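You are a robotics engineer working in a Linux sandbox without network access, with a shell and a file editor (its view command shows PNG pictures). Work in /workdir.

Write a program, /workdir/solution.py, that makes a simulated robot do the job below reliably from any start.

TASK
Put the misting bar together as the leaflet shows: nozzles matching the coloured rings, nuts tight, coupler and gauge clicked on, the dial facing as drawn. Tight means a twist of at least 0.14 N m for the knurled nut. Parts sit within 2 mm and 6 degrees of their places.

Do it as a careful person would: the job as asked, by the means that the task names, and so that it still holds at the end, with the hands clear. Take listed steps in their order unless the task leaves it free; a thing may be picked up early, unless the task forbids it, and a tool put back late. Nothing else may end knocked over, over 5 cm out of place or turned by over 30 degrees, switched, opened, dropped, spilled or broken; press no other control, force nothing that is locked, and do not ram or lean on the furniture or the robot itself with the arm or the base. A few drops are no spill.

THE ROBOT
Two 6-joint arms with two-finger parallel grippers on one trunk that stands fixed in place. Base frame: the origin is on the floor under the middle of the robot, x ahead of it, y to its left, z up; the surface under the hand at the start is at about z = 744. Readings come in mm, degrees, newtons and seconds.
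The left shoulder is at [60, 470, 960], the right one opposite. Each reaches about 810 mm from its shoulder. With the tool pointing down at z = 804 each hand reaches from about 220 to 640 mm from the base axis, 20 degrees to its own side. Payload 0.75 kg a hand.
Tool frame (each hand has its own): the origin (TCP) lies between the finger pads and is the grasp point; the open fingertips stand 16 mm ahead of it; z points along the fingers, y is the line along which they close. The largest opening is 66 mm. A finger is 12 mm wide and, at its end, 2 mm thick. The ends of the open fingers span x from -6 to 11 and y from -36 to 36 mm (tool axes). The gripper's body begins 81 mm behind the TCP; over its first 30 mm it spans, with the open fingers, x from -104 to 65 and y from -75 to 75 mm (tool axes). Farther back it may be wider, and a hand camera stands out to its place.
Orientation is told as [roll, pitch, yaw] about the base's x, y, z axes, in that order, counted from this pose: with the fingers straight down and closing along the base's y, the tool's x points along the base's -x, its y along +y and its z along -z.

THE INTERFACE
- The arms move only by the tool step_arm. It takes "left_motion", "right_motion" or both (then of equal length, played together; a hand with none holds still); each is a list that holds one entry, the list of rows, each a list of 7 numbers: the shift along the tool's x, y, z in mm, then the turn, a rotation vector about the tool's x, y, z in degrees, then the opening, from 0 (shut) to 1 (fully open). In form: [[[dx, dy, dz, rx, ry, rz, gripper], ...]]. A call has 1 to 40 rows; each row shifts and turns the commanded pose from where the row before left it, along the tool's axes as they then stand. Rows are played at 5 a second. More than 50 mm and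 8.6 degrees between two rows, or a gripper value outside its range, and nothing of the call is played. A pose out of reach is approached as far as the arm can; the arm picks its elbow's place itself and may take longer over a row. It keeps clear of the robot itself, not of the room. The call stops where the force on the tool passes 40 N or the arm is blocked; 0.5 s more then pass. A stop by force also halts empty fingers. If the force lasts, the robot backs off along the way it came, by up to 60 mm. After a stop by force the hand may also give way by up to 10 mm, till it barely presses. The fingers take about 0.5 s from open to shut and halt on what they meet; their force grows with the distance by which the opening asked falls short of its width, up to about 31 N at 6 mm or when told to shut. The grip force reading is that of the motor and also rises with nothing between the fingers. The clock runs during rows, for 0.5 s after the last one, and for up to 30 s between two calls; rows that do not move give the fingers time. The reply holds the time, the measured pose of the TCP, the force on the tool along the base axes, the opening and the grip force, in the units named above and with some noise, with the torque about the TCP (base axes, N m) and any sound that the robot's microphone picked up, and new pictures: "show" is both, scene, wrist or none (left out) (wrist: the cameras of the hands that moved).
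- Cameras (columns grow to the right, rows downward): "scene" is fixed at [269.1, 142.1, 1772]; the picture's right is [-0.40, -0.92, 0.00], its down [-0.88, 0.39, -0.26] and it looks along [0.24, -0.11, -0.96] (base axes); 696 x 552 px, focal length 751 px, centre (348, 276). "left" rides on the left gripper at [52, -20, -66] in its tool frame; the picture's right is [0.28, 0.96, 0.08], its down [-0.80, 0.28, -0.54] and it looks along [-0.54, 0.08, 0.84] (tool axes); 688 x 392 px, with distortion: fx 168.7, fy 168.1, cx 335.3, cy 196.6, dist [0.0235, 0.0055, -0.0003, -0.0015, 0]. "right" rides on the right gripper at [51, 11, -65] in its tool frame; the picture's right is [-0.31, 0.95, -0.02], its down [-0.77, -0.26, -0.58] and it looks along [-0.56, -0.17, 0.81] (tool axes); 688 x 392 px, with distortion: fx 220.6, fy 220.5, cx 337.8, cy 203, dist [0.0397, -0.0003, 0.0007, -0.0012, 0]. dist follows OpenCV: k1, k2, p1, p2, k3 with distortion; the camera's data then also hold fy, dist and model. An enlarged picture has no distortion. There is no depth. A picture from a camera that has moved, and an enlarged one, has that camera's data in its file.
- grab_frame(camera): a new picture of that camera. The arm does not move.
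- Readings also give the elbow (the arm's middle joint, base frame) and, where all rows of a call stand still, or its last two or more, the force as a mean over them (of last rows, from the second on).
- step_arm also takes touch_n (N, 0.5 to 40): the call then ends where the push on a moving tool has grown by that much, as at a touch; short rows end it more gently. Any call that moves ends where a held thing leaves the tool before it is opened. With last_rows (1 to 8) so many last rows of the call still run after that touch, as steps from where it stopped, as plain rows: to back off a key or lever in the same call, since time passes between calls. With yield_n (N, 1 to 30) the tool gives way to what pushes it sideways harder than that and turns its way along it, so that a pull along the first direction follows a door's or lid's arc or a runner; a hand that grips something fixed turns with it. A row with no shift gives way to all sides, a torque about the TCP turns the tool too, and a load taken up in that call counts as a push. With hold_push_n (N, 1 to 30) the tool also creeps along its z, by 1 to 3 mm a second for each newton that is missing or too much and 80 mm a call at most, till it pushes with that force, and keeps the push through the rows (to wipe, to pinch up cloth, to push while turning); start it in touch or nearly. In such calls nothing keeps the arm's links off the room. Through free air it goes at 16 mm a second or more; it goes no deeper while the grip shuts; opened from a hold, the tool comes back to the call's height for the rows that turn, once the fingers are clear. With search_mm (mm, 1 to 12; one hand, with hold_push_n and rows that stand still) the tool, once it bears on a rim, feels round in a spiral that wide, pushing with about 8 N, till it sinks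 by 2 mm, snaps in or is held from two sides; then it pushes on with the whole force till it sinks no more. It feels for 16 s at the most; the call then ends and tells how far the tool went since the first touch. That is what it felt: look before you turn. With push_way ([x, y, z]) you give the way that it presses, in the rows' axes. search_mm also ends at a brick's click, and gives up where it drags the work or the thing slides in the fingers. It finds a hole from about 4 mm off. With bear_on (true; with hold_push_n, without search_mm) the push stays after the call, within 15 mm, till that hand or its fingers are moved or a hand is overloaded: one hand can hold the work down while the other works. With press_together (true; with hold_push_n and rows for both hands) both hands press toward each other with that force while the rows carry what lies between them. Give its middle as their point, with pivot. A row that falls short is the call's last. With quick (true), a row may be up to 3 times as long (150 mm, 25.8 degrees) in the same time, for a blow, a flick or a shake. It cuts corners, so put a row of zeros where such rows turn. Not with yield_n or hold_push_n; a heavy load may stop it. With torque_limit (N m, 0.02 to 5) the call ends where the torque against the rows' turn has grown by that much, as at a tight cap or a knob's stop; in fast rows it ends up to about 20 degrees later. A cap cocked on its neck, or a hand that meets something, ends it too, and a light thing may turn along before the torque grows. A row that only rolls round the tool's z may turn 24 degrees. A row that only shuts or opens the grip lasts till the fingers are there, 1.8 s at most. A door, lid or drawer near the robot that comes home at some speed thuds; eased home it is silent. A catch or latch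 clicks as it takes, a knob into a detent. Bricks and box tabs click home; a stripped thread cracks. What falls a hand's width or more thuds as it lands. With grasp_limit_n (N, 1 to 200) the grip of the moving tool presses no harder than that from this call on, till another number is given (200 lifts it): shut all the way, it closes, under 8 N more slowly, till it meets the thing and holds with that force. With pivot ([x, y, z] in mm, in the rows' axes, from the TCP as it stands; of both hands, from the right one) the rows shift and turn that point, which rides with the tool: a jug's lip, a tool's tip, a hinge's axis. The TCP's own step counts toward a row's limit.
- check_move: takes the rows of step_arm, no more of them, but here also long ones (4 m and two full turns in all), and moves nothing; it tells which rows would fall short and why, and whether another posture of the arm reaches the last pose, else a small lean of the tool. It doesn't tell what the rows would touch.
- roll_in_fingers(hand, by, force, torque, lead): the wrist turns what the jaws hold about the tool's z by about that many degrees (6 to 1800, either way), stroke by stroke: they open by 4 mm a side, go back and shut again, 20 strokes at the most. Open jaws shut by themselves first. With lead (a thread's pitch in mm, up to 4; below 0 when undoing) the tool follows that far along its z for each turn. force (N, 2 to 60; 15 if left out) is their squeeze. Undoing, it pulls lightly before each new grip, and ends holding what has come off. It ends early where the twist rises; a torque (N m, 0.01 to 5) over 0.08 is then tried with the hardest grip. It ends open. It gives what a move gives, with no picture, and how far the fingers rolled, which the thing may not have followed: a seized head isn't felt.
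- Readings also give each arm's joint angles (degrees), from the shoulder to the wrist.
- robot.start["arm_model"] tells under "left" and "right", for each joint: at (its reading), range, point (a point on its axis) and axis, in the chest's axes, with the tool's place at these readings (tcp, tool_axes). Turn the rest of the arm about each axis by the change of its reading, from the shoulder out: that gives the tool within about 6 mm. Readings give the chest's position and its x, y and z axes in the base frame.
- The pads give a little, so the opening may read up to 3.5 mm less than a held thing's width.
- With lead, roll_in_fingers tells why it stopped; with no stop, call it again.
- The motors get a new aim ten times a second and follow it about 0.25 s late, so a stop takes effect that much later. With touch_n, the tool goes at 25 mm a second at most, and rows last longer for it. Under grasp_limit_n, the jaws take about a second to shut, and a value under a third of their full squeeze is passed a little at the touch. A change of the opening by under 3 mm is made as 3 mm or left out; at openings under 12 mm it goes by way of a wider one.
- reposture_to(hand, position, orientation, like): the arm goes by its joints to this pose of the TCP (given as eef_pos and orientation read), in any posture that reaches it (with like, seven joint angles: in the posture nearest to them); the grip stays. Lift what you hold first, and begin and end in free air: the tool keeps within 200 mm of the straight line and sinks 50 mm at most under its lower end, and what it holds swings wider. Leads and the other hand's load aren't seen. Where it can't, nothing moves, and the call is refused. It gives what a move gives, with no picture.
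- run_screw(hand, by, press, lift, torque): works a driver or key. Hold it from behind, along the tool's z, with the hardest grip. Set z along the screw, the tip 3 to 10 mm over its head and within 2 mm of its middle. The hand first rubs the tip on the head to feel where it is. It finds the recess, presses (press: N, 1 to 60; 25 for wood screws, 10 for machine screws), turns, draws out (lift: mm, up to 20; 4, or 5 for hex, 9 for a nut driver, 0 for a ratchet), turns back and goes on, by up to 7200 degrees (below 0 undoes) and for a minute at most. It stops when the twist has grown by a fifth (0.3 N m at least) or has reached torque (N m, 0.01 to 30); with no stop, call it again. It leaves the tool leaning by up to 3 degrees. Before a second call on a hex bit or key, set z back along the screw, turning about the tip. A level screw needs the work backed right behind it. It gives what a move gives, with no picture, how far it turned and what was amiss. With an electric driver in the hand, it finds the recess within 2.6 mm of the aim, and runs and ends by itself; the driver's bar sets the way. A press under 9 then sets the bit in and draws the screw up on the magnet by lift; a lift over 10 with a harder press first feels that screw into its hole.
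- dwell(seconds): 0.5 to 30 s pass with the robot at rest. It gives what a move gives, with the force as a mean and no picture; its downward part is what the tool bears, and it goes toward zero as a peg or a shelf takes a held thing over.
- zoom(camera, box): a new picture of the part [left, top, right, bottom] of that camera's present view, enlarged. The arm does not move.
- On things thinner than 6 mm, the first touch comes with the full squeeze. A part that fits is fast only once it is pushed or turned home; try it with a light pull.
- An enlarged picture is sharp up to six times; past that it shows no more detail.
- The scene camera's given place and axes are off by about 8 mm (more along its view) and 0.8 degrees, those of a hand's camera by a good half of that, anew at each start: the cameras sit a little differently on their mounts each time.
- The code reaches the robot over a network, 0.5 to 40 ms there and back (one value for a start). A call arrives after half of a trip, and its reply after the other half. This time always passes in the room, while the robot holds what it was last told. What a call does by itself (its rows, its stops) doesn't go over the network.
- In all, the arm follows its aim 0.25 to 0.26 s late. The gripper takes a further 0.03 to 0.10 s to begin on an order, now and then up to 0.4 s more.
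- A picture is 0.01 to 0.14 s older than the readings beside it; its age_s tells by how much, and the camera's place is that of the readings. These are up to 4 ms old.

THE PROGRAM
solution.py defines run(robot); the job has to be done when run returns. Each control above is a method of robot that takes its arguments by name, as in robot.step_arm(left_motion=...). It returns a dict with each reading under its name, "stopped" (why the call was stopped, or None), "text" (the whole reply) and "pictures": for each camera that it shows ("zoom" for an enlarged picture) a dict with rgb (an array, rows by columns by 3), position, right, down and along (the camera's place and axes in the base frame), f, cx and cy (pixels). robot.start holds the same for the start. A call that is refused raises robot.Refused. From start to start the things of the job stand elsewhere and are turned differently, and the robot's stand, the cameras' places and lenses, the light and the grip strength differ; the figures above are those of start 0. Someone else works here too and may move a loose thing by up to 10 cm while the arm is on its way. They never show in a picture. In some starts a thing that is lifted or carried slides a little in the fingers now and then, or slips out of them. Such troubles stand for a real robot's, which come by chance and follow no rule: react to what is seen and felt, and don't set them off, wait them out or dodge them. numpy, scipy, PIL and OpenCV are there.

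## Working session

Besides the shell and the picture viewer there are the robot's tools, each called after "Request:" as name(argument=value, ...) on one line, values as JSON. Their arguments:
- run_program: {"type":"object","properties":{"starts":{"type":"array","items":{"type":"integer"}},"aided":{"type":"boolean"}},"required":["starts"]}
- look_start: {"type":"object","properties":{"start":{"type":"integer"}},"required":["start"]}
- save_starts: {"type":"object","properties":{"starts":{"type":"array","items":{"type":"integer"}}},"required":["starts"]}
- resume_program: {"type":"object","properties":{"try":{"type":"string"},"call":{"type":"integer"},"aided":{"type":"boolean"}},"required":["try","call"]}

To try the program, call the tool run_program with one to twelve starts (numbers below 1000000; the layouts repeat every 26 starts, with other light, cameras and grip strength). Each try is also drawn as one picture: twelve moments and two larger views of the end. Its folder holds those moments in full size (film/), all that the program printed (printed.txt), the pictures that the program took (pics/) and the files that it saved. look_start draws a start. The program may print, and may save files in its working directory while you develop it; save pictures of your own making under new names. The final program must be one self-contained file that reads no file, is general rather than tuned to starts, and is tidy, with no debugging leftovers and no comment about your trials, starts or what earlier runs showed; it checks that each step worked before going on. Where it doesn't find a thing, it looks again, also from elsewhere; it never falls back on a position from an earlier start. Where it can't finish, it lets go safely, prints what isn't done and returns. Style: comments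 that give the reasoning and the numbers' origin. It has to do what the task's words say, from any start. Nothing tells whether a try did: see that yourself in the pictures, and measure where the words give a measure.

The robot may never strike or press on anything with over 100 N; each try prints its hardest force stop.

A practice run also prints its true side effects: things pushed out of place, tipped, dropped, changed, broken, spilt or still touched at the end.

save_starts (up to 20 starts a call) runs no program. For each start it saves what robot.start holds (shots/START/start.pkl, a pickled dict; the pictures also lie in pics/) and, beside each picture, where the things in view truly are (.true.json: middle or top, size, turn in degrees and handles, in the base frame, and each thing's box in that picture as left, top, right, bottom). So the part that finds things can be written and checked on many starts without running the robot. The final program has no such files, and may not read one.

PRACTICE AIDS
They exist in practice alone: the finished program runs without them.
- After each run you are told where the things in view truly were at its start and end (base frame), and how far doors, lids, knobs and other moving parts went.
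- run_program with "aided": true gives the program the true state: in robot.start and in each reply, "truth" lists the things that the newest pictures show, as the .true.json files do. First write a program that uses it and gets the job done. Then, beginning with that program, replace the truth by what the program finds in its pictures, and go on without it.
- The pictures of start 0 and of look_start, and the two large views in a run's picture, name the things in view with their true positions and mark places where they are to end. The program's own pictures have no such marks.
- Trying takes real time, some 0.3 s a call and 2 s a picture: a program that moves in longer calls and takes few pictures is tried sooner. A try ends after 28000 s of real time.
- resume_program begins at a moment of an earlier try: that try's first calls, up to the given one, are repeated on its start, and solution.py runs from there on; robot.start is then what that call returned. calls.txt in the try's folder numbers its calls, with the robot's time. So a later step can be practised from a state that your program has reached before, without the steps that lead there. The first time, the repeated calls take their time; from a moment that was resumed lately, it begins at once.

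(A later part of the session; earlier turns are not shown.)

```bash
cd /workdir && cat src/d_*.py src/e_*.py
```

```text
# ----------------------------------------------------------------------------------------------
# Vision. A thing is measured by drawing its colour boundaries where the belief expects them and
# pulling them onto the edges in the picture.
# ----------------------------------------------------------------------------------------------

COLOURS = {"red": (155, 48, 50), "yellow": (170, 135, 38), "green": (42, 105, 58),
           "blue": (45, 78, 145), "white": (185, 185, 182), "black": (42, 43, 45),
           "brass": (105, 78, 30), "mesh": (110, 115, 125), "grey": (140, 138, 138),
           "shade": (75, 74, 74), "table": (100, 120, 138)}


def tone(rgb):
    """Log brightness and two log colour ratios. Differences of these don't depend on a camera's
    gain or colour cast; brightness counts a third, since shading changes it."""
    axes = np.array([[0.2, 0.2, 0.2], [0.707, -0.707, 0], [0.408, 0.408, -0.816]], np.float32)
    return np.log(np.asarray(rgb, np.float32) + 10) @ axes.T


TONES = {name: tone(rgb) for name, rgb in COLOURS.items()}


def likeness(step, contrast):
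    """How well steps in tone match the expected ones, from 0 to 1."""
    full, size = norm(contrast, axis=-1), norm(step, axis=-1) + 1e-6
    along = np.maximum((step * contrast).sum(-1) / full, 0)
    return np.minimum(2.5 * along / full, 1) * (along / size) ** 2


class Picture:
    """An undistorted picture, with the node of the camera that took it."""

    def __init__(self, data, camera):
        self.camera = camera
        self.focal = np.array([data["f"], data.get("fy", data["f"])])
        self.centre = np.array([data["cx"], data["cy"]]) - 0.5  # counted from a pixel's middle
        self.rgb = np.asarray(data["rgb"], np.float32)
        self.size = np.array(self.rgb.shape[1::-1])
        valid = np.ones(self.rgb.shape[:2], np.float32)
        if "dist" in data:
            lens = np.c_[np.r_[np.diag(self.focal), [[0, 0]]], np.r_[self.centre, 1]]
            maps = cv2.initUndistortRectifyMap(lens, np.array(data["dist"], float), None, lens,
                                               self.rgb.shape[1::-1], cv2.CV_32FC1)
            self.rgb = cv2.remap(self.rgb, *maps, cv2.INTER_LINEAR, borderMode=cv2.BORDER_REPLICATE)
            valid = cv2.remap(valid, *maps, cv2.INTER_NEAREST)
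        self.valid = cv2.erode(valid, np.ones((9, 9)), borderValue=0)
        self.tone = tone(cv2.GaussianBlur(self.rgb, (0, 0), 0.7))

    def pixels(self, seen):
        """Where points given in the camera's frame appear."""
        return seen[..., :2] / seen[..., 2:] * self.focal + self.centre

    def rays(self, pixels):
        flat = (np.asarray(pixels, float) - self.centre) / self.focal
        return np.concatenate([flat, np.ones(flat.shape[:-1] + (1,))], -1)

    def project(self, points):
        seen = apply(inverse(self.camera.pose()), points)
        seen[..., 2] = np.maximum(seen[..., 2], 1)
        return self.pixels(seen)

    def tones_at(self, points):
        """The tone where each point appears; outside the picture, that at its border."""
        pixels = self.project(points).round().clip(0, self.size - 1).astype(int)
        return self.tone[pixels[..., 1], pixels[..., 0]]

    def on_level(self, pixels, height):
        """The points at this height that appear at the given pixels."""
        eye = self.camera.pose()
        rays = self.rays(pixels) @ eye[:3, :3].T
        return eye[:3, 3] + rays * (height - eye[2, 3]) / np.minimum(rays[..., 2:], -1e-3)


def sample(image, pixels):
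    """The image at a two-dimensional array of pixel positions."""
    return cv2.remap(image, pixels.astype(np.float32), None, cv2.INTER_LINEAR,
                     borderMode=cv2.BORDER_REPLICATE)


class View:
    """The pieces of some things as one camera sees them."""

    NEAR = 8  # a camera shows nothing that is nearer

    def __init__(self, picture, things, base=None):
        self.picture = picture
        self.items = list(base.items) if base else []
        to_camera = inverse(picture.camera.pose())
        for thing in things:
            pose = to_camera @ thing.pose()
            for piece in thing.pieces:
                seen = apply(pose, piece.corners)
                if seen[:, 2].max() > self.NEAR:
                    pixels = picture.pixels(np.c_[seen[:, :2], np.maximum(seen[:, 2], 0.1)])
                    low, high = pixels.min(0), pixels.max(0)
                    if (high > 0).all() and (low < picture.size).all():
                        self.items.append((thing, piece, pose, seen, low, high))

    def first_hits(self, pixels):
        """Number of the piece seen at each pixel, -1 for the background."""
        rays = self.picture.rays(pixels)
        depth, hit = np.full(len(pixels), np.inf), np.full(len(pixels), -1)
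        boxes = np.array([item[4:] for item in self.items]).reshape(-1, 2, 2)
        overlap = (boxes[:, 0] <= pixels.max(0, initial=-np.inf)) & (boxes[:, 1] >= pixels.min(0, initial=np.inf))
        for number in np.flatnonzero(overlap.all(1)):
            _, piece, pose, _, low, high = self.items[number]
            near = np.flatnonzero(((pixels >= low) & (pixels <= high)).all(1))
            if len(near):
                normals = piece.planes[:, :3] @ pose[:3, :3].T
                slopes = rays[near] @ normals.T + 1e-12
                depths = (normals @ pose[:3, 3] - piece.planes[:, 3]) / slopes
                enter = np.where(slopes < 0, depths, self.NEAR).max(1)
                leave = np.where(slopes > 0, depths, np.inf).min(1)
                nearer = (enter < leave) & (enter < depth[near])
                depth[near[nearer]], hit[near[nearer]] = enter[nearer], number
        return hit

    def rim(self, number, spacing):
        """Evenly spaced points on one piece's silhouette, with their outward normals."""
        seen = self.items[number][3]
        pixels = self.picture.pixels(seen)
        a = cv2.convexHull(pixels.astype(np.float32), returnPoints=False)[:, 0]
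        b = np.roll(a, -1)
        sides = pixels[b] - pixels[a]
        lengths = norm(sides, axis=1) + 1e-9
        walked = np.r_[0, np.cumsum(lengths)]
        step = max(2.0, spacing * self.picture.focal[0] / seen[:, 2].mean())
        stops = np.arange(step / 2, walked[-1], max(step, walked[-1] / 300))
        side = np.searchsorted(walked, stops) - 1
        share = (stops - walked[side]) / lengths[side]
        start, end = seen[a[side]], seen[b[side]]
        share = share * start[:, 2] / (share * start[:, 2] + (1 - share) * end[:, 2])
        normals = sides[side, ::-1] * [1, -1] / lengths[side, None]
        return np.c_[start + share[:, None] * (end - start), normals, np.full(len(side), number)]


class Outline:
    """Visible colour boundaries of some pieces, with one colour for `gap` px on either side."""

    def __init__(self, view, numbers, spacing, gap):
        rims = np.concatenate([np.zeros((0, 6))] + [view.rim(n, spacing) for n in numbers])
        pixels = view.picture.pixels(rims[:, :3])
        if len(rims):
            inside = sample(view.picture.valid, pixels[None])[0] > 0.99
            rims, pixels = rims[inside], pixels[inside]
        probes = np.concatenate([pixels + d * rims[:, 3:5] for d in (-gap, -0.3, 0.3, gap)])
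        hits = view.first_hits(probes).reshape(4, -1)
        colours = np.array([item[1].colour for item in view.items] + ["table"])[hits]
        keep = ((hits[1] == rims[:, 5]) & (colours[0] == colours[1]) & (colours[2] == colours[3])
                & (colours[1] != colours[2]))
        self.picture, self.count = view.picture, int(keep.sum())
        self.seen, self.normals, self.pixels = rims[keep, :3], rims[keep, 3:5], pixels[keep]
        self.inner, self.outer = colours[1, keep], colours[2, keep]
        self.contrast = np.array([TONES[a] - TONES[b] for a, b in zip(self.inner, self.outer)])
        # Wire mesh and the rack's sides may be lighter or darker than a pale background.
        self.vague = np.isin(self.inner, ("mesh", "shade")) & np.isin(self.outer, ("table", "white"))

    def likeness(self, step):
        any_edge = np.minimum(norm(step, axis=-1) / 0.1, 1) * 0.5
        return np.where(self.vague, any_edge, likeness(step, self.contrast))

    def edges(self, reach):
        """Distance along each normal to the best edge within reach, and its likeness."""
        steps = np.arange(-np.ceil(reach) - 2, np.ceil(reach) + 2.1, 0.5)
        line = self.pixels + steps[:, None, None] * self.normals
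        beside = self.normals[:, ::-1] * [0.7, -0.7]
        rgb = (sample(self.picture.rgb, line - beside) + sample(self.picture.rgb, line + beside)) / 2
        tones = tone(rgb)
        match = self.likeness(tones[:-6] - tones[6:])
        slope, steps = norm(rgb[2:-4] - rgb[4:-2], axis=-1), steps[3:-3]
        peak = (slope[1:-1] >= slope[:-2]) & (slope[1:-1] > slope[2:])
        merit = (match * slope ** 0.5 * np.exp(-0.5 * (steps[:, None] / reach) ** 2))[1:-1] * peak
        best, each = merit.argmax(0) + 1, np.arange(self.count)
        before, top, after = (slope[best + d, each] for d in (-1, 0, 1))
        between = 0.25 * (after - before) / np.maximum(2 * top - before - after, 1e-6)
        return steps[best] + between.clip(-0.25, 0.25), match[best, each] * peak[best - 1, each]


class Fit:
    """One thing fitted to one picture. The belief changes only when the fit is accepted.

    All that matters here is the thing's pose against the camera, so the work is done on those six
    numbers, scaled to unit spread (`move`); `gain` carries them back to the whole belief."""

    def __init__(self, picture, thing, others):
        self.picture, self.thing, self.belief = picture, thing, thing.belief
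        # Only the fingers' tips are drawn exactly, and only the leaflet's foot shows against the table.
        self.pieces = thing.pieces[:{"fingers": 2, "leaflet": 4}.get(thing.kind)]
        self.backdrop = View(picture, [other for other in others if other is not thing])
        self.spacing = 2.5 if thing.kind == "bar" else 1.0
        rates = thing.jacobian() - picture.camera.jacobian()
        scaled = rates * np.repeat([1, 500], 3)[:, None]
        spreads, axes = np.linalg.eigh(scaled @ self.belief.cov @ scaled.T)
        self.gain = self.belief.cov @ scaled.T @ axes / np.sqrt(np.maximum(spreads, 1e-6))
        self.rates = rates @ self.gain
        self.move, self.left = np.zeros(6), np.eye(6)
        self.support = self.length = 0.0
        if self.search():
            self.refine()

    def outline(self, gap):
        """The outline at the present estimate, and how its pixels shift with `move`."""
        mean = self.belief.mean
        self.belief.mean = mean + self.gain @ self.move
        view, eye = View(self.picture, [self.thing], self.backdrop), self.picture.camera.pose()
        self.belief.mean = mean
        numbers = [n for n, (thing, piece, _, seen, _, _) in enumerate(view.items)
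                   if thing is self.thing and piece in self.pieces and seen[:, 2].min() > View.NEAR]
        outline = Outline(view, numbers, self.spacing, gap)
        points = apply(eye, outline.seen)
        speeds = (self.rates[:3].T + np.cross(self.rates[3:].T, points[:, None])) @ eye[:3, :3]
        depth = outline.seen[:, None, 2:]
        flow = (speeds[..., :2] - speeds[..., 2:] * outline.seen[:, None, :2] / depth) / depth
        return outline, flow * self.picture.focal

    def search(self):
        """Try random poses, ever closer round the best ones, until edges are within reach."""
        dice = np.random.default_rng(0)
        outline, flow = self.outline(1.5)
        if outline.count < 8:
            return False
        scale = self.picture.focal[0] / np.median(outline.seen[:, 2])
        root = 1.4 * np.eye(6)
        for _ in range(6):
            doubt = np.sqrt(np.median(((root.T @ flow) ** 2).sum((1, 2))) / 2)
            if doubt < max(1.2, 0.3 * scale):
                break
            gap = float(np.clip(doubt / 2, 1.5, max(1.5, 3 * scale)))
            wide, wide_flow = self.outline(gap)
            if wide.count >= 8:
                outline, flow = wide, wide_flow
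            else:
                outline, flow = self.outline(1.5)
                if outline.count < 8:
                    return False
            tries = dice.normal(size=(400, 6)) * dice.choice([0.4, 1, 1], (400, 1)) @ root.T
            pixels = outline.pixels + np.tensordot(tries, flow, (1, 1))
            inner, outer = (sample(self.picture.tone, pixels + d * outline.normals) for d in (-gap, gap))
            merit = outline.likeness(inner - outer).mean(1) - 0.003 * ((self.move + tries) ** 2).sum(1)
            best = tries[np.argsort(-merit)[:20]]
            weights = np.exp(-np.arange(20) / 4)
            middle = weights @ best / weights.sum()
            self.move = self.move + middle
            scatter = (best - middle).T * weights @ (best - middle) / weights.sum()
            root = np.linalg.cholesky(scatter + 0.03 * root @ root.T)
        return True

    def refine(self):
        for reach in (1.5, 1.0, 0.6, 0.6):
            outline, flow = self.outline(1.5)
            if outline.count < 8:
                self.support = self.length = 0.0
                return
            scale = self.picture.focal[0] / outline.seen[:, 2]
            offsets, match = outline.edges(reach * max(3.0, np.median(scale)))
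            # A seventh unknown takes up the little by which blur makes an outline fatter.
            noise = np.hypot(0.35, 0.08 * scale)
            slopes = np.c_[(flow * outline.normals[:, None]).sum(-1), 0.5 * noise]
            # Neighbouring points share their errors, so all count as a few independent ones.
            share = min(1.0, (60 if self.thing.kind == "bar" else 25) / outline.count)
            step = np.zeros(7)
            for width in (4, 3, 2, 2):
                misses = (offsets - slopes @ step) / (noise * width * reach / 0.6)
                weights = share * match * (match > 0.2) / (noise * (1 + misses ** 2)) ** 2
                left = np.linalg.inv(np.eye(7) + slopes.T * weights @ slopes)
                step = left @ (slopes.T @ (weights * offsets) - np.r_[self.move, 0])
            self.move, self.left = self.move + step[:6], left[:6, :6]
        found = (np.abs(offsets - slopes @ step) < 3 * noise) & (match > 0.3)
        weights = np.where(outline.vague, 0.2, 1.0)
        self.support = float(weights @ found / weights.sum())
        self.length = float(weights @ np.maximum(self.spacing, 2 / scale))
        self.dbg = outline, found, offsets - slopes @ step  # DBG

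    def place(self):
        return nudged(self.thing.place, (self.belief.mean + self.gain @ self.move)[self.thing.slot])

    def accept(self):
        self.belief.mean = self.belief.mean + self.gain @ self.move
        self.belief.cov = self.belief.cov - self.gain @ (np.eye(6) - self.left) @ self.gain.T
# ----------------------------------------------------------------------------------------------
# Arms. Link sizes and joint ranges are those of robot.start["arm_model"]. Joints, from the trunk
# out: waist, shoulder, elbow, forearm roll, wrist, tool roll.
# ----------------------------------------------------------------------------------------------

UPPER_ARM = np.array([59.55, 0, 300])
FOREARM, HAND = 300.0, 199.8
ELBOW_STRAIGHT = np.arctan2(UPPER_ARM[0], UPPER_ARM[2]) / RAD
DOWN = spin("y", 180)  # the tool at orientation [0, 0, 0]
OPEN = 66.0


def links(joints):
    """Frames of the six joints and of the tool, from the shoulder."""
    q = np.moveaxis(np.asarray(joints, float), -1, 0)
    steps = [spin("z", q[0]), spin("y", q[1]), shift(*UPPER_ARM) @ spin("y", q[2] - 90),
             shift(FOREARM) @ spin("x", q[3]), spin("y", q[4]), spin("x", q[5]),
             shift(HAND) @ spin("y", 90)]
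    return list(itertools.accumulate(steps, np.matmul))


def solve(poses):
    """Joints for tool poses given from the shoulder, with the elbow up and the wrist bent down.
    Beyond reach the arm comes out almost straight."""
    wrist = poses[..., :3, 3] - HAND * poses[..., :3, 2]
    upper = norm(UPPER_ARM)
    span = np.clip(norm(wrist, axis=-1), 50, upper + FOREARM - 3)
    lift = np.arccos(np.clip((upper ** 2 + span ** 2 - FOREARM ** 2) / (2 * upper * span), -1, 1))
    bend = np.arccos(np.clip((span ** 2 - upper ** 2 - FOREARM ** 2) / (2 * upper * FOREARM), -1, 1))
    waist = heading(wrist)
    shoulder = (np.arctan2(norm(wrist[..., :2], axis=-1), wrist[..., 2]) - lift) / RAD - ELBOW_STRAIGHT
    elbow = bend / RAD + ELBOW_STRAIGHT
    rest = spin("y", 90 - shoulder - elbow) @ spin("z", -waist) @ poses @ spin("y", -90)
    return np.stack([waist, shoulder, elbow, np.arctan2(rest[..., 1, 0], -rest[..., 2, 0]) / RAD,
                     np.arccos(np.clip(rest[..., 0, 0], -1, 1)) / RAD,
                     np.arctan2(rest[..., 0, 1], rest[..., 0, 2]) / RAD], -1)


def joint_axes(frames):
    """Direction of each joint's axis, and a point on it."""
    return (np.array([f[:3, k] for f, k in zip(frames, (2, 1, 1, 0, 1, 0))]),
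            np.array([f[:3, 3] for f in frames[:6]]))


def gravity_torques(joints):
    """Rough load on each joint in N m, from guessed link masses; only its trend matters."""
    frames = links(joints)
    axes, points = joint_axes(frames)
    masses = [(1, 0.8, UPPER_ARM / 2), (2, 0.7, (150, 0, 0)), (4, 0.3, (60, 0, 0)), (5, 0.5, (100, 0, 20))]
    torques = np.zeros(6)
    for link, kg, centre in masses:
        levers = apply(frames[link], centre) - points[:link + 1]
        torques[:link + 1] += (np.cross(levers, -9.8e-3 * kg * UP) * axes[:link + 1]).sum(1)
    return torques


class Arm(Node):
    """One arm. As a node it is the tool's true pose; `joints` is what the motors read."""

    # What the joint offsets leave unexplained of the tool's pose; it changes with the posture.
    SLACK = (0.5, 0.5, 0.5, 0.15, 0.15, 0.15)

    def __init__(self, belief, side, start):
        self.side = side
        shoulder = np.add(start["chest position"], start["arm_model"][side]["point"][1])
        self.base = shift(*shoulder.round())
        super().__init__(belief, Node(belief, None, self.base, (4, 4, 4, 0.3, 0.3, 0)), None, self.SLACK)
        self.offsets = belief.add((1.2, 0.9, 0.9, 2.8, 1.8, 3))
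        self.sag = belief.add((0, 0.1, 0.15, 1, 1, 0))  # degrees per N m
        self.fingers = Thing(belief, "fingers", self, (0.2, 0.1, 0.2, 0.1, 0.1, 0.1))
        self.joints = None
        self.read(start)
        # The task gives a hand camera's errors as a good half of 8 mm and 0.8 degrees.
        self.camera = Camera(self.belief, side, self, start, self.reading, (4.5, 4.5, 4.5, 0.5, 0.5, 0.5))

    def read(self, reply):
        def value(name):
            return np.array(reply[f"{self.side}_{name}"], float)

        roll, pitch, yaw = value("orientation")
        self.reading = shift(*value("eef_pos")) @ spin("z", yaw) @ spin("y", pitch) @ spin("x", roll) @ DOWN
        before, self.joints = self.joints, solve(inverse(self.base) @ self.reading)
        self.load = gravity_torques(self.joints)
        if before is not None:
            self.belief.fade(self.slot, self.SLACK, np.exp(-norm(self.joints - before) / 60))
        self.width, self.force, self.torque = float(value("gripper_width")), value("wrist_force"), value("torque")

    def errors(self, load):
        return self.belief.mean[self.offsets] + self.belief.mean[self.sag] * load

    def local(self):
        return nudged(links(self.joints + self.errors(self.load))[-1], self.belief.mean[self.slot])

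    def jacobian(self):
        rates = super().jacobian()
        axes, points = joint_axes(self.parent.pose() @ links(self.joints + self.errors(self.load)))
        per_joint = np.r_[np.cross(points, axes).T, axes.T] * RAD
        rates[:, self.offsets] += per_joint
        rates[:, self.sag] += per_joint * self.load
        return rates

    def reading_for(self, pose):
        """The reading at which the tool truly has this pose."""
        joints = solve(nudged(inverse(self.parent.pose()) @ pose, -self.belief.mean[self.slot]))
        return self.base @ links(joints - self.errors(gravity_torques(joints - self.belief.mean[self.offsets])))[-1]


class Camera(Node):
    def __init__(self, belief, name, parent, start, carrier, spread):
        data = start["pictures"][name]
        axes = Rotation.from_matrix(np.array([data["right"], data["down"], data["along"]]).T).as_matrix()
        super().__init__(belief, parent, inverse(carrier) @ frame(axes, data["position"]), spread)
        self.name, self.lens = name, data
```

```bash
cd /workdir && cat src/f_*.py src/g_*.py
```

```text
class Blocked(Exception):
    """A move that should have been free was stopped."""


def eased(count):
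    """Shares of a way, row by row, that start and end slowly."""
    return (1 - np.cos(np.linspace(0, np.pi, int(count) + 2)[1:])) / 2


def line(start, by, pace=12):
    """Poses along a straight nudge, about `pace` mm apart."""
    by = np.pad(np.asarray(by, float), (0, 6 - len(by)))
    return [nudged(start, by * share) for share in eased(max(norm(by[:3]) / pace, norm(by[3:]) / 4))]


class Hand(Arm):
    """An arm that can be moved. The robot never tells the pose it is commanded to, and rows count
    from that pose, so `aim` keeps track of it."""

    RANGE = np.array([(-174, -103, 3, -174, 3, -174), (174, 69.8, 177, 174, 125, 174)])

    def __init__(self, rig, side):
        super().__init__(rig.belief, side, rig.robot.start)
        self.rig = rig
        self.aim = self.reading.copy()
        self.opening = OPEN

    def joints_at(self, aims):
        return solve(inverse(self.base) @ aims)

    def swing(self, start, end, pace=1.0):
        """Aims that lead from one to another with all joints turning evenly."""
        start, end = self.joints_at(start), self.joints_at(end)
        poses = links(np.linspace(start, end, 21))[-1]
        steps = np.array([difference(b, a) for a, b in zip(poses, poses[1:])])
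        rows = 20 * max(norm(steps[:, :3], axis=1).max() / 30, norm(steps[:, 3:], axis=1).max() / 5.2)
        return list(self.base @ links(start + np.outer(eased(rows / pace + 1), end - start))[-1])

    def row_to(self, pose):
        # The robot rounds rows to 0.1 mm and 0.01 degrees.
        step = inverse(self.aim) @ pose
        move, twist = step[:3, 3].round(1), turn_vector(step[:3, :3]).round(2)
        self.aim = self.aim @ frame(turn(twist), move)
        return [*move.tolist(), *twist.tolist(), min(float(self.opening) / OPEN, 1.0)]

    def play(self, aims, **options):
        """Go through the aims, a row each, kept within the joints' ranges and a row's limits."""
        rows = []
        for aim in self.base @ links(self.joints_at(np.array(aims)).clip(*self.RANGE))[-1]:
            start, by = self.aim, difference(aim, self.aim)
            count = int(max(norm(by[:3]) / 49, norm(by[3:]) / 8.4)) + 1
            rows += [self.row_to(nudged(start, by * (k + 1) / count)) for k in range(count)]
        for first in range(0, len(rows), 40):
            reply = self.rig.call("step_arm", **{self.side + "_motion": [rows[first:first + 40]]}, **options)
            if reply["stopped"] or "out of reach" in reply["text"]:
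                self.aim = self.reading.copy()
                raise Blocked(reply["stopped"] or "a pose was out of reach")
        return reply

    def nudge(self, by, pace=12):
        return self.play(line(self.aim, by, pace))

    def grip(self, opening):
        self.opening = opening
        return self.play([self.aim] * 2)

    def correction(self, goal):
        """The nudge that should bring the tool to a true pose, given the joints' friction: the waist
        only starts once its aim leads by about 0.12 degrees, and the arm sinks only once its aim
        is below it. Small turns are left out, as they shake the wrist."""
        by = difference(goal, self.pose())
        by[3:] *= norm(by[3:]) > 1.2
        lead = self.aim[:3, 3] - self.reading[:3, 3]
        swing = np.cross(UP, self.reading[:3, 3] - self.base[:3, 3])
        across = swing / norm(swing) * np.sign(by[:3] @ swing)
        if by[:3] @ across > 0.4:
            by[:3] += across * max(0, 0.12 * RAD * norm(swing) - lead @ across)
        if by[2] < -1:
            by[2] -= max(0, lead[2])
        return by

    def land(self, goal, tolerance, above=1.2):
        """Come down on a true pose in shrinking steps. Always sinking keeps the friction on one side."""
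        for _ in range(7):
            error = difference(goal, self.pose())
            log("  land", self.side, error, (self.aim - self.reading)[:3, 3], self.force)  # DBG
            if norm(error[:2]) < tolerance and error[2] > -above:
                break
            rest = -error[2] * (0.35 if error[2] < -5 else error[2] > 0)
            self.nudge(self.correction(shift(z=rest) @ goal), pace=6)


class Rig:
    def __init__(self, robot):
        self.robot, self.belief = robot, Belief()
        self.hands = [Hand(self, side) for side in ("left", "right")]
        self.scene = Camera(self.belief, "scene", None, robot.start, np.eye(4), (8, 8, 10, 0.7, 0.7, 0.7))

    def call(self, control, **arguments):
        reply = getattr(self.robot, control)(**arguments)
        note_call(self, control, reply)  # DBG
        if "left_eef_pos" in reply:
            for hand in self.hands:
                hand.read(reply)
        return reply

    def picture(self, camera, points=None):
        """The camera's whole view, or as much of it as shows the points, enlarged."""
        if points is None:
            return Picture(self.call("grab_frame", camera=camera.name)["pictures"][camera.name], camera)
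        lens = camera.lens
        size = np.array(lens["rgb"].shape[1::-1])
        seen = apply(inverse(camera.pose()), points)
        pixels = seen[:, :2] / np.maximum(seen[:, 2:], 1) * lens["f"] + (lens["cx"], lens["cy"])
        low, high = pixels.min(0).clip(0, size), pixels.max(0).clip(0, size)
        half = size / 2 * np.clip(((high - low + 16) / size).max(), 1 / 6, 1)  # sharp up to six times
        middle = ((low + high) / 2).clip(half, size - half)
        box = np.r_[middle - half, middle + half].round().tolist()
        return Picture(self.call("zoom", camera=camera.name, box=box)["pictures"]["zoom"], camera)
# ----------------------------------------------------------------------------------------------
# Finding things. Cheap tests suggest where a missing thing may be, and a fit decides.
# ----------------------------------------------------------------------------------------------

NOZZLES = [colour + " nozzle" for colour in RING_COLOURS]
PARTS = ["gauge", "coupler"] + NOZZLES + ["strainer"] * 5 + ["nut"] * 5
WORK_AREA = ((190, 880), (-850, 850))  # from the robot's base plate out to the arms' reach

# The ways in which a part can rest, as turns about its x. Those with a thin end lie a little tipped.
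RESTS = {"gauge": (95, 0, -95), "coupler": (90, 0), "strainer": (0, 80), "nut": (0, 90),
         **dict.fromkeys(NOZZLES, (0, 99.5))}

# The pale rectangle by which a big thing is spotted: place on it, half sizes, headings to try.
PLATES = {"bar": (shift(z=TUBE_HEIGHT), 212, 14, np.arange(0, 180, 3)),
          "leaflet": (LEAFLET_LEAN @ shift(z=150) @ spin("y", -90) @ spin("z", -90), 208, 150,
                      np.arange(-60, 61, 3)),
          "rack": (shift(z=15), 100, 24, np.arange(0, 180, 6))}


def colour_of(kind):
    return SHAPES[kind][0].colour


def telling_length(thing):
    """So much outline has to be in view to say whether a thing is there."""
    return 300 if thing.kind in PLATES else 35


def blob_centre(kind):
    corners = np.concatenate([p.corners for p in SHAPES[kind] if p.colour == colour_of(kind)])
    return np.array([0, 0, (corners[:, 2].min() + corners[:, 2].max()) / 2])


def resting(kind, tip):
    """Pose of a part that rests on the table with its coloured body over the origin."""
    pose = spin("x", tip) @ shift(*-blob_centre(kind))
    return shift(z=-min(apply(pose, piece.corners)[:, 2].min() for piece in SHAPES[kind])) @ pose


def plate_guesses(picture, kind, level):
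    """The few places at which a big thing's rectangle is paler inside than outside all round."""
    place, long, wide, headings = PLATES[kind]
    xs, ys, turns = (grid.ravel() for grid in np.meshgrid(*(np.arange(*r, 12) for r in WORK_AREA), headings))
    guesses = np.c_[xs, ys, turns, 0.0 * xs]
    if kind == "leaflet":
        rim = [((x * long, -wide), (0, -1)) for x in (0, -0.9, 0.9, -0.5, 0.5)]
        rim += [((side * long, y * wide), (side, 0)) for y in (-0.8, -0.4) for side in (-1, 1)]
    else:
        rim = [((x * long, side * wide), (0, side)) for x in (0.15, -0.42, 0.42, -0.15, -0.96, 0.96) for side in (-1, 1)]
        rim += [((side * long, 0), (side, 0)) for side in (-1, 1)]

    def tones(point):
        x, y, z = apply(place, np.r_[point, 0])
        offsets = (x + 1j * y) * np.exp(1j * RAD * guesses[:, 2])
        return picture.tones_at(np.c_[guesses[:, 0] + offsets.real, guesses[:, 1] + offsets.imag, np.full(len(offsets), level + z)])

    for count, (point, outward) in enumerate(np.array(rim)):
        guesses[:, 3] += likeness(tones(point - 12 * outward) - tones(point + 16 * outward), TONES[colour_of(kind)] - TONES["table"])
        if count >= 2:
            guesses = guesses[np.argsort(-guesses[:, 3])[:max(500, len(guesses) // 3)]]
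    for _ in range(5):
        if len(guesses):
            x, y, angle, _ = guesses[0]
            yield from shift(x, y) @ spin("z", [angle, angle + 180] if kind == "bar" else [angle])
            guesses = guesses[norm(guesses[:, :2] - (x, y), axis=1) > 20]


def blobs(picture, colours, level):
    """Pixels at which a part-sized patch stands out from its surroundings in one of the colours."""
    xs, ys = np.meshgrid(*(np.arange(*r, 2.0) for r in WORK_AREA))
    pixels = picture.project(np.stack([xs, ys, 0 * xs + level + 15], -1))
    above = sample(picture.tone, pixels)
    step = cv2.GaussianBlur(above, (0, 0), 2.2) - cv2.GaussianBlur(above, (0, 0), 9)
    for colour in colours:
        match = likeness(step, 4 * (TONES[colour] - TONES["table"])).astype(np.float32)
        match = cv2.GaussianBlur(match, (0, 0), 3 if colour == "black" else 1.5)
        peaks = (match == cv2.dilate(match, np.ones((13, 13)))) & (match > 0.12) & (sample(picture.valid, pixels) > 0.99)
        for pixel in pixels[peaks][np.argsort(-match[peaks])][:20]:
            yield colour, pixel


class Bench(Rig):
    """The rig with what it knows of the table and the things on it."""

    def __init__(self, robot):
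        super().__init__(robot)
        self.table = Node(self.belief, None, shift(z=744), (0, 0, 8, 0, 0, 0))  # as the task gives it
        self.bar, self.leaflet, self.rack = (Thing(self.belief, kind) for kind in PLATES)
        self.parts = [Thing(self.belief, kind) for kind in PARTS]
        self.things = [self.bar, self.leaflet, self.rack] + self.parts

    def level(self):
        return self.table.pose()[2, 3]

    def known(self):
        return [thing for thing in self.things if thing.parent]

    def missing(self):
        return [thing for thing in self.things if not thing.parent]

    def in_sight(self):
        return self.known() + [hand.fingers for hand in self.hands]

    def measure(self, picture, thing, support=0.55):
        """Refine a thing's place. Gives whether it is there, or None if the picture doesn't tell."""
        fit = Fit(picture, thing, self.in_sight())
        note_fit(picture, fit)  # DBG
        if fit.length > 20 and fit.support > support:
            if thing not in (self.leaflet, self.rack):  # these are drawn too roughly to learn from
                fit.accept()
            return True
        return False if fit.length > telling_length(thing) and fit.support < support - 0.15 else None

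    def suppose(self, thing, place, spread, camera):
        """Put a thing where a camera seems to show it; its place shares that camera's errors."""
        thing.attach(self.table, place, spread)
        point, rates = thing.pose()[:3, 3], camera.jacobian() - self.table.jacobian()
        speeds, ray = rates[:3] + np.cross(rates[3:].T, point).T, point - camera.pose()[:3, 3]
        self.belief.tie(thing.slot[:2], speeds[:2] - np.outer(ray[:2] / ray[2], speeds[2]))

    def choose(self, picture, guesses, support):
        """Of guesses (thing, place, spread), likeliest first, keep the one that fits best, if any."""
        best = 0, None, None
        for thing, place, spread in guesses:
            self.suppose(thing, place, spread, picture.camera)
            fit = Fit(picture, thing, self.in_sight())
            merit = fit.length * (fit.support - 0.5) ** 2
            if fit.support > support and fit.length > telling_length(thing) and merit > best[0]:
                best = merit, thing, (fit.place(), spread)
                chosen = fit  # DBG
            thing.parent = None
            if merit == best[0] and fit.support > 0.93:
                break
        if best[1]:
            self.suppose(best[1], *best[2], picture.camera)
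            note_fit(picture, chosen, "found")  # DBG
            self.measure(picture, best[1])

    def bare(self, picture, spots):
        """Whether the table's own colour shows at these spots (x, y). That colour is taken from
        round the things that are known, since every camera has its own cast."""
        def on_table(places):
            return np.insert(places, 2, self.level(), axis=-1)

        known = on_table(np.concatenate([ring(t.pose()[:2, 3], r) for t in self.known() for r in (45, 90)]))
        pixels = picture.project(known)
        shown = (sample(picture.valid, pixels[None])[0] > 0.99) & (View(picture, self.in_sight()).first_hits(pixels) < 0)
        if not shown.any():
            return np.zeros(spots.shape[:-1], bool)
        step = picture.tones_at(on_table(spots)) - np.median(picture.tones_at(known[shown]), 0)
        return norm(step / (0.3, 0.1, 0.13), axis=-1) < 1

    def discover(self, picture, fallen=True):
        """Look for all missing things in a picture; with `fallen`, also in their rarer rests."""
        for thing in self.missing():
            if thing.kind in PLATES:
                places = plate_guesses(picture, thing.kind, self.level())
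                self.choose(picture, [(thing, place, (9, 9, 0, 0, 0, 3)) for place in places], 0.65)
        colours = dict.fromkeys(colour_of(part.kind) for part in self.parts if not part.parent)
        for colour, pixel in blobs(picture, colours, self.level()) if colours and self.known() else ():
            taken = View(picture, self.in_sight()).first_hits(ring(pixel, 2)).max() >= 0
            if not taken and self.bare(picture, ring(picture.on_level(pixel, self.level() + 10)[:2], 35)).mean() > 0.3:
                parts = {part.kind: part for part in self.missing() if colour_of(part.kind) == colour}
                usual = [(part, RESTS[kind][0]) for kind, part in parts.items()]
                rare = [(part, tip) for kind, part in parts.items() for tip in RESTS[kind][1:] if fallen]
                self.choose(picture, [guess for part, tip in usual + rare for guess in self.guesses(picture, pixel, part, tip)], 0.7)

    def guesses(self, picture, pixel, part, tip):
        rest, lies = resting(part.kind, tip), tip != 0
        x, y, _ = picture.on_level(pixel, self.level() + apply(rest, blob_centre(part.kind))[2])
        headings = np.arange(0, 360, 45) if lies or part.kind == "gauge" else [0]
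        spread = (3, 3, 0.3 * lies, 2 * lies, 2 * lies, 15 * (len(headings) > 1))
        return [(part, place, spread) for place in shift(x, y) @ spin("z", headings) @ rest]

    def review(self, picture, fallen=True):
        """Check all that a picture shows against what is known: refine, give up as gone, or find."""
        for thing in self.known():
            if thing.parent is self.table and self.measure(picture, thing) is False:
                log("gone", thing.kind, thing.pose()[:3, 3])  # DBG
                thing.parent = None
        self.discover(picture, fallen)
```

```bash
cd /workdir && cat src/h_*.py src/i_*.py src/j_*.py
```

```text
# ----------------------------------------------------------------------------------------------
# Planning. Pointing straight down, a hand reaches only 600 mm from its shoulder; much of the work
# lies farther out and needs a leaning tool. Every tool pose gets a cost for its lean, for joints
# near their limits and for closeness to other things; the cost is infinite where it won't do.
# ----------------------------------------------------------------------------------------------

PAD = np.array([3, 0, 10.7])  # middle of the largest circle in a fingertip's face
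MOST_LEAN = 58  # beyond this the hand's camera hangs lower than the fingertips
RELAY_COST = 5  # of setting a part down on the way and taking it anew

# The joints' ranges, less room for corrections. Elbow and wrist are kept from going straight.
JOINT_LOW, JOINT_HIGH = np.array([(-110, -90, 28, -150, 12, -169), (110, 69, 160, 150, 120, 169)])
JOINT_COMFORT = (20, 6, 20, 50, 25, 30)

# For round parts: the height on the part down to which the fingertips go, and its width there.
HOLDS = {"strainer": (22.7, 17.8), "nut": (2.5, 31.6), "coupler": (6, 25.6), **dict.fromkeys(NOZZLES, (3.9, 13.5))}
PLAY = 14  # by so much the fingers open wider than a part


@functools.cache
def grasps(kind):
    """Tool poses in the part's frame, and the part's width between the fingers for each."""
    if kind == "gauge":
        def family(places, turns, leans):
            return (places @ spin("z", turns)[:, None] @ spin("y", leans)).reshape(-1, 4, 4)

        # Across the head's rim (away from the stem), across its faces, or across the socket.
        families = [family(GAUGE_HEAD, np.r_[50:131:20, -130:-49:20], np.r_[0:360:10]),
                    family(shift(*GAUGE_HEAD[:3, 3]), (0, 180), np.r_[-50:51:10]),
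                    family(shift(z=11), np.r_[0:360:15], np.r_[75:150:10, -145:-74:10])]
        poses, widths = np.concatenate(families), np.repeat((38.8, 19.2, 25.6), [len(f) for f in families])
    else:
        leans = np.arange(-120, 121, 5)
        floor, width = HOLDS[kind]
        tip = np.interp(np.abs(leans), (0, 25, 60, 90), (5.5, 7.6, 7.6, 5))  # lowest corner, from PAD
        poses, widths = shift(z=floor + tip) @ spin("y", leans), np.full(len(leans), width)
    return poses @ DOWN @ shift(*-PAD), widths


def alike(kind):
    """The turns that leave a part looking the same."""
    return spin("z", [0] if kind == "gauge" else np.arange(0, 360, 10))


def off_table(poses, width, level):
    """The tool poses, raised by up to 3 mm where the fingertips would touch the table."""
    tips = np.array([(x, side * (width / 2 + 1.6), 16.2, 1) for x in (-1.7, 8.3) for side in (-1, 1)])
    return shift(z=np.clip(level + 1.2 - (poses[..., 2, :] @ tips.T).min(-1), 0, 3)) @ poses


def surface(pieces, spacing):
    """Points spread over the faces of some pieces."""
    shares = np.array([(a, b, 24 - a - b) for a in range(25) for b in range(25 - a)]) / 24
    points = np.concatenate([piece.corners for piece in pieces] + [
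        (shares @ piece.corners[ConvexHull(piece.corners).simplices]).reshape(-1, 3) for piece in pieces])
    return points[np.unique(np.floor(points / spacing), axis=0, return_index=True)[1]]


@functools.cache
def hand_points(hand, width):
    """The outside of a hand: fingers, camera, rail, motor housing and wrist."""
    fingers = fingers_shape(width)
    camera = block("black", (-12, 15), (-16, 16), (-28, 0), shift(*hand.camera.place[:3, 3]))
    body = [block("black", (-37, 35), (-77, 77), (-100, -69)), block("black", (-119, -35), (-27, 27), (-137, -91)),
            block("black", (-38, 38), (-38, 38), (-240, -100))]
    return np.r_[surface(fingers[:2], 7), surface(fingers[2:] + [camera], 13), surface(body, 22)]


class Terrain:
    """Height map of all that a hand has to keep clear of, grown by a few margins."""

    CELL, CORNER, SIZE = 1.5, np.array([50, -1000]), (700, 1340)
    MARGINS = {1.5: np.inf, 3: 3, 6: 1, 10.5: 0.4}  # cost of coming nearer than so many mm

    def __init__(self, level, things):
        self.level = level
        self.heights = np.full(self.SIZE, level, np.float32)
        self.heights[:self.cells((180, 0))[0]] = 835  # the plate that carries the arms
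        solids = [apply(thing.pose(), piece.corners) for thing in things for piece in thing.pieces]
        for corners in sorted(solids, key=lambda solid: solid[:, 2].max()):
            plan = cv2.convexHull(self.cells(corners)[:, ::-1].copy())
            cv2.fillConvexPoly(self.heights, plan, float(corners[:, 2].max()))
        self.grown = []
        for margin in self.MARGINS:
            disc = cv2.getStructuringElement(cv2.MORPH_ELLIPSE, (2 * round(margin / self.CELL) + 1,) * 2)
            grown = cv2.dilate(self.heights, disc)
            self.grown.append((grown + margin * (grown > level + 1)).ravel())

    def cells(self, points):
        cells = (np.asarray(points)[..., :2] - self.CORNER) / self.CELL + 0.5
        return cells.clip(0, np.subtract(self.SIZE, 1)).astype(np.int32)

    def crowding(self, poses, points):
        """For each pose, the cost of how near the points that ride on it come to anything."""
        world = points @ poses[:, :3, :3].swapaxes(1, 2) + poses[:, None, :3, 3]
        cells = self.cells(world)
        cells = cells[..., 0] * self.SIZE[1] + cells[..., 1]
        touches = [(world[..., 2] < grown[cells]).any(1) for grown in self.grown]
        return np.select(touches, list(self.MARGINS.values()))

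    def room(self, points):
        """Distance from each point on the table to the nearest thing."""
        room = cv2.distanceTransform((self.heights < self.level + 1).astype(np.uint8), cv2.DIST_L2, 5)
        return room[tuple(self.cells(points).T)] * self.CELL


def strain(hand, poses):
    joints = solve(inverse(hand.parent.pose()) @ poses) - hand.belief.mean[hand.offsets]
    margins = np.minimum(joints - JOINT_LOW, JOINT_HIGH - joints) / JOINT_COMFORT
    return np.where(margins < 0, np.inf, np.maximum(1 - margins, 0) ** 2).sum(-1)


def pose_costs(hand, poses, width, terrain):
    """Cost of each of a stack of tool poses, with the fingers open this wide."""
    lean = np.arccos(np.clip(-poses[..., 2, 2], -1, 1)) / RAD
    skew = np.arcsin(np.clip(poses[..., 2, 1], -1, 1)) / RAD  # one finger lower than the other
    costs = np.where((lean < MOST_LEAN) & (np.abs(skew) < 42), (lean / 45) ** 2 + (skew / 25) ** 2, np.inf)
    good = np.isfinite(costs)
    costs[good] += strain(hand, poses[good])
    good = np.isfinite(costs)
    costs[good] += terrain.crowding(poses[good], hand_points(hand, width))
    return costs


class Reach:
    """For a part at one place: the cheapest tool pose for each hand and grasp, and its cost."""

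    def __init__(self, hands, kind, place, terrain):
        self.place = place
        holds, widths = grasps(kind)
        poses = place @ alike(kind)[:, None] @ holds
        costs = np.zeros((len(hands),) + poses.shape[:2])
        for width in set(widths):
            same = widths == width
            poses[:, same] = off_table(poses[:, same], width + PLAY, terrain.level)
            for number, hand in enumerate(hands):
                costs[number][:, same] = pose_costs(hand, poses[:, same], width + PLAY, terrain)
        self.costs, self.poses = costs.min(1), poses[costs.argmin(1), np.arange(len(holds))]


def first_leg(start, goal, relays):
    """Cheapest way for a part between two Reaches, by way of up to three of the relays. Gives the
    whole cost, and for its first leg the numbers of the hand and the grasp and where it ends."""
    stops = [goal] + relays
    costs = np.array([stop.costs for stop in stops])
    onward = np.r_[0, np.full(len(relays), np.inf)][:, None, None]
    for _ in range(3):
        onward[1:] = RELAY_COST + (costs[1:] + (costs + onward).min(0)).min((1, 2), keepdims=True)
    total = start.costs + costs + onward
    stop, hand, grasp = np.unravel_index(total.argmin(), total.shape)
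    return total.min(), hand, grasp, stops[stop]
# ----------------------------------------------------------------------------------------------
# Handling: going somewhere, looking round, taking a part and putting it down.
# ----------------------------------------------------------------------------------------------

HOVER = 35  # height from which a hand looks before it goes down
SLIDE = (2.5, 0.2, 2.5, 1, 7, 1)  # how a part can shift between the flat pads, in the tool's axes


def round_about(point, radius):
    return point + radius * np.r_[np.eye(3), -np.eye(3)]


class Handler(Bench):
    def terrain(self, *without):
        """The obstacles, leaving out the given things and whatever a hand holds."""
        return Terrain(self.level(), [t for t in self.known() if t not in without and t.parent not in self.hands])

    def travel(self, hand, goal, park_other=True):
        """Go up, across and down to a true pose, no higher than the things on the way ask for."""
        if park_other:
            self.park(self.hands[hand is self.hands[0]])
        terrain, end = self.terrain(), hand.reading_for(goal)
        held = [apply(part.local(), surface(part.pieces, 6)) for part in self.parts if part.parent is hand]
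        points = np.concatenate([hand_points(hand, round(max(hand.width, hand.opening), -1))] + held)
        to_true = inverse(end) @ goal
        for top in max(hand.reading[2, 3], end[2, 3]) + np.arange(0, 260, 15):
            rise, fall = (shift(z=max(top - pose[2, 3], 0)) @ pose for pose in (hand.aim, end))
            # A moving arm hangs up to 15 mm below its aim.
            if not terrain.crowding(shift(z=-15) @ hand.swing(rise, fall, 0.25) @ to_true, points).any():
                break
        hand.play(line(hand.aim, difference(rise, hand.aim), 20) + hand.swing(rise, fall)
                  + line(fall, difference(end, fall), 20))

    def park(self, hand):
        """Draw a hand back to above its own side of the table."""
        place = hand.base @ shift(200, 0, 90) @ DOWN
        if norm(hand.pose()[:3, 3] - place[:3, 3]) > 40:
            self.travel(hand, place, park_other=False)

    def look_down_on(self, hand, point, height, bearing=0, fallen=True):
        """Review the table from above a point, with the camera facing about this way from the arm."""
        point = np.r_[point[:2], self.level()]
        turns = np.arange(-90, 91, 15)
        facing = spin("z", heading(point - hand.base[:3, 3]) + turns)[:, None]
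        poses = shift(*point) @ facing @ spin("y", np.arange(-50, 21, 10)) @ DOWN @ shift(z=-height)
        costs = pose_costs(hand, shift(z=-30) @ poses, OPEN, self.terrain()) + ((turns[:, None] - bearing) / 45) ** 2
        costs += strain(hand, poses) + np.where(self.leaflet.parent or poses[..., 0, 3] < 480, 0, np.inf)
        if np.isfinite(costs.min()):
            hand.opening = OPEN
            self.travel(hand, poses.reshape(-1, 4, 4)[costs.argmin()])
            self.review(self.picture(hand.camera), fallen)

    def scan(self, fallen=True):
        """Look for missing things with the scene camera, at need in enlarged parts."""
        patches = [round_about((x, y, self.level()), 230) for x in (380, 640) for y in (0, -380, 380)]
        for points in [None] + patches:
            if self.missing():
                self.discover(self.picture(self.scene, points), fallen)

    def survey(self):
        """First look round. Several views with each hand also tell how its arm truly stands."""
        for hand in self.hands:
            self.park(hand)
        self.scan(fallen=False)
        for hand in self.hands:
            side = np.sign(hand.base[1, 3])
            middle = self.bar.pose()[1, 3] if self.bar.parent else 0
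            for x, y, bearing in ((400, np.clip(middle * side + 60, 60, 300), 50), (330, 150, -40), (450, 330, 0)):
                self.look_down_on(hand, (x, y * side), 200, bearing * side, fallen=False)
            for opening in (40, OPEN):
                hand.grip(opening)
                tips = apply(hand.pose(), [(0, -45, 16), (0, 45, 16), (0, 0, -20), (10, 0, 30)])
                self.measure(self.picture(hand.camera, tips), hand.fingers)

    def search(self, near=()):
        """Look from more and more places until nothing is missing."""
        self.scan()
        for point in [*near] + [(x, y) for y in (150, -150, 450, -450) for x in (340, 600)]:
            for hand in sorted(self.hands, key=lambda h: abs(h.base[1, 3] - point[1])):
                if self.missing():
                    self.look_down_on(hand, point, 190)

    def close_up(self, hand, part):
        return self.picture(hand.camera, np.r_[part.corners(), round_about(part.corners().mean(0), 32)])

    def take(self, hand, part, pose, width):
        """Take a part with the planned tool pose. Gives False if the plan has to be made anew."""
        planned = part.pose()
        hand.opening = width + PLAY
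        self.travel(hand, shift(z=HOVER) @ pose)
        self.review(self.picture(hand.camera))
        if part.parent:
            picture = self.close_up(hand, part)
            if self.measure(picture, part, 0.65) is False:
                part.parent = None
                self.discover(picture)
        if not part.parent or norm(difference(part.pose(), planned)) > 12:
            return False
        hand.land(off_table(part.pose() @ inverse(planned) @ pose, hand.opening, self.level()), 1.0)
        hand.grip(0)
        log("took", part.kind, hand.width, width)  # DBG
        if not -5 < hand.width - width < 2:  # the pads give by up to 3.5 mm
            self.let_go(hand, width)
            part.parent = None
            return False
        held = inverse(hand.pose()) @ part.pose()
        centre = apply(held @ inverse(planned) @ pose, PAD)
        part.attach(hand, shift(y=-centre[1]) @ held, (0.8, 0.4, 0.8, 1.5, 2, 1.5))
        hand.nudge(UP * (HOVER + 15))
        return True

    def let_go(self, hand, width):
        hand.grip(width + PLAY)
        hand.nudge(UP * (HOVER + 15))

    def check_hold(self, hand, part):
        """Measure how the part sits in the fingers, allowing for a slide if it isn't as it was."""
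        picture = self.close_up(hand, part)
        if not self.measure(picture, part, 0.8):
            part.blur(SLIDE)
            self.measure(picture, part)
        return picture

    def tool_for(self, hand, part, place):
        """The tool pose that gives the held part this place; a round part may have any heading."""
        now = part.pose()
        if part.kind != "gauge":
            place = frame(turn(aligning(now[:3, 2], place[:3, 2])) @ now[:3, :3], place[:3, 3])
        return place @ inverse(part.local())

    def sink(self, hand, goal):
        """Go down to a true pose until something bears the hand. Gives the height left over."""
        stalled = 0
        while stalled < 8:
            height = hand.pose()[2, 3] - goal[2, 3]
            if height < 0.5:
                break
            by = hand.correction(shift(z=max(height - 5, -1.5)) @ goal) * (0.6, 0.6, 1, 0, 0, 0)
            hand.nudge(by, pace=3)
            sunk = goal[2, 3] + height - hand.pose()[2, 3]
            stalled = stalled - by[2] if sunk < 0.7 else 0
            log("  sink", difference(hand.pose(), goal), (hand.aim - hand.reading)[:3, 3], hand.force)  # DBG
        return hand.pose()[2, 3] - goal[2, 3]

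    def set_down(self, hand, part, pose, place, width):
        """Put the held part on the table."""
        self.travel(hand, shift(z=HOVER) @ pose)
        self.review(self.picture(hand.camera))
        self.check_hold(hand, part)
        goal = off_table(self.tool_for(hand, part, place), width, self.level())
        hand.land(shift(z=4) @ goal, 5, 3)
        self.sink(hand, goal)
        x, y, _ = part.pose()[:3, 3] - place[:3, 3]
        self.let_go(hand, width)
        lies = place[2, 2] < 0.9
        part.attach(self.table, shift(x, y, -self.level()) @ place, (2, 2, 0.5 * lies, 2 * lies, 2 * lies, 5))
        self.review(self.picture(hand.camera))
# ----------------------------------------------------------------------------------------------
# The job.
# ----------------------------------------------------------------------------------------------

# How far above its seat a part's lower end first meets what it goes on.
ENTRY = {"strainer": 22, "nozzle": 6, "nut": 28, "coupler": 16, "gauge": 16}


class Unfinished(Exception):
    """A step can't be done."""


class Seat:
    """One place on the bar that is to get a part."""

    def __init__(self, kind, x):
        self.kind, self.x, self.part = kind, x, None
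        self.step = kind.split()[-1]
        self.place = shift(x, 0, SEAT_HEIGHT[self.step])


class Job(Handler):
    def __init__(self, robot):
        super().__init__(robot)
        self.seats = [Seat(kind, x) for kinds in (["strainer"] * 5, NOZZLES, ["nut"] * 5) for kind, x in zip(kinds, PORT_X)]
        self.seats += [Seat(kind, x) for kind, x in STUB_X.items()]
        self.table_outline = None

    def stack(self, seat):
        return [other.part for other in self.seats if other.x == seat.x and other.part]

    def reach_part(self, part):
        return Reach(self.hands, part.kind, part.pose(), self.terrain(part))

    def reach_seat(self, seat):
        # The fingertips end just above the port, nearer than the terrain's margins allow.
        place = self.bar.pose() @ shift(z=5 * (seat.step == "strainer")) @ seat.place
        return Reach(self.hands, seat.kind, place, self.terrain(*self.stack(seat)))

    def relays(self, part):
        """Places at which a part can be set down on its way: roomy spots among the other things."""
        terrain = self.terrain(part)
        spots = np.array([spot for spot in itertools.product(*(np.arange(*r, 15.0) for r in WORK_AREA))
                          if cv2.pointPolygonTest(self.table_outline, spot, False) > 0])
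        spans = np.array([norm(spots - hand.base[:2, 3], axis=1) for hand in self.hands])
        room = terrain.room(spots)
        merit = np.minimum(room, 75) - 0.25 * np.maximum(spans.max(0) - 570, 0) - np.maximum(spans.min(0) - 580, 0)
        tips = {0, min(RESTS[part.kind], key=lambda tip: norm(spin("x", tip)[2, 1:3] - part.pose()[2, 1:3]))}
        relays = []
        for _ in range(8):
            best = merit.argmax()
            merit[norm(spots - spots[best], axis=1) < 70] = -np.inf
            for tip in tips:
                if room[best] > (28 if tip == 0 else 65 if part.kind == "gauge" else 42):
                    headings = np.arange(0, 360, 45) if tip or part.kind == "gauge" else [0]
                    places = shift(*spots[best], self.level()) @ spin("z", headings) @ resting(part.kind, tip)
                    relays += [Reach(self.hands, part.kind, place, terrain) for place in places]
        return relays

    def insert(self, hand, part, seat, pose, width):
        """Lower the held part into its seat and let go of it."""
        entry = ENTRY[seat.step]
        self.travel(hand, shift(z=entry + 22) @ pose)
        for _ in range(4):
            self.bar.blur((0.5, 0.5, 0, 0, 0, 0.2))
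            self.review(self.picture(hand.camera))
            self.measure(self.check_hold(hand, part), self.bar)
            goal = self.tool_for(hand, part, self.bar.pose() @ seat.place)
            hand.land(shift(z=entry + 4) @ goal, 0.8, 3)
            left = self.sink(hand, goal)
            log("inserted", seat.kind, seat.x, left)  # DBG
            if left < 3:
                break
            hand.nudge(UP * (entry + 35 - left))
        self.let_go(hand, width)
        part.attach(self.bar, seat.place, (0.6, 0.6, 0.3, 1.5, 1.5, 0))
        seat.part = part
        log("seated", self.measure(self.close_up(hand, part), part), difference(part.local(), seat.place))  # DBG

    def fill(self, step):
        """Bring a part to each seat of one of the leaflet's steps, the easiest first."""
        for _ in range(30):
            seats = [seat for seat in self.seats if seat.step == step and not seat.part]
            if not seats:
                return
            self.search()
            parts = [p for p in self.parts if p.parent is self.table and p.kind in {seat.kind for seat in seats}]
            starts, goals = [self.reach_part(p) for p in parts], [self.reach_seat(seat) for seat in seats]
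            costs = np.array([[min(first_leg(start, goal, [])[0], start.costs.min() + goal.costs.min() + RELAY_COST, 50)
                               + 1000 * (part.kind != seat.kind) for seat, goal in zip(seats, goals)] for part, start in zip(parts, starts)])
            for p, s in sorted(zip(*linear_sum_assignment(costs)), key=lambda pair: costs[pair]):
                leg = first_leg(starts[p], goals[s], [])
                if leg[0] > costs[p, s] + 1:
                    leg = first_leg(starts[p], goals[s], self.relays(parts[p]))
                if np.isfinite(leg[0]):
                    break
            else:
                raise Unfinished(f"no way was found to bring a {step} to the bar")
            cost, number, grasp, stop = leg
            hand, part, width = self.hands[number], parts[p], grasps(parts[p].kind)[1][grasp]
            log("LEG", part.kind, part.pose()[:2, 3], hand.side, "cost %.1f" % cost, "to", seats[s].x if stop is goals[s] else stop.place[:3, 3], "lean", np.degrees(np.arccos(-np.array([starts[p].poses[number, grasp, 2, 2], stop.poses[number, grasp, 2, 2]]).clip(-1, 1))))  # DBG
            if self.take(hand, part, starts[p].poses[number, grasp], width):
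                if stop is goals[s]:
                    self.insert(hand, part, seats[s], stop.poses[number, grasp], width)
                else:
                    self.set_down(hand, part, stop.poses[number, grasp], stop.place, width)

    def prepare(self):
        self.survey()
        self.search()
        self.table_outline = cv2.convexHull(np.array([t.pose()[:2, 3] for t in self.known()], np.float32))
```

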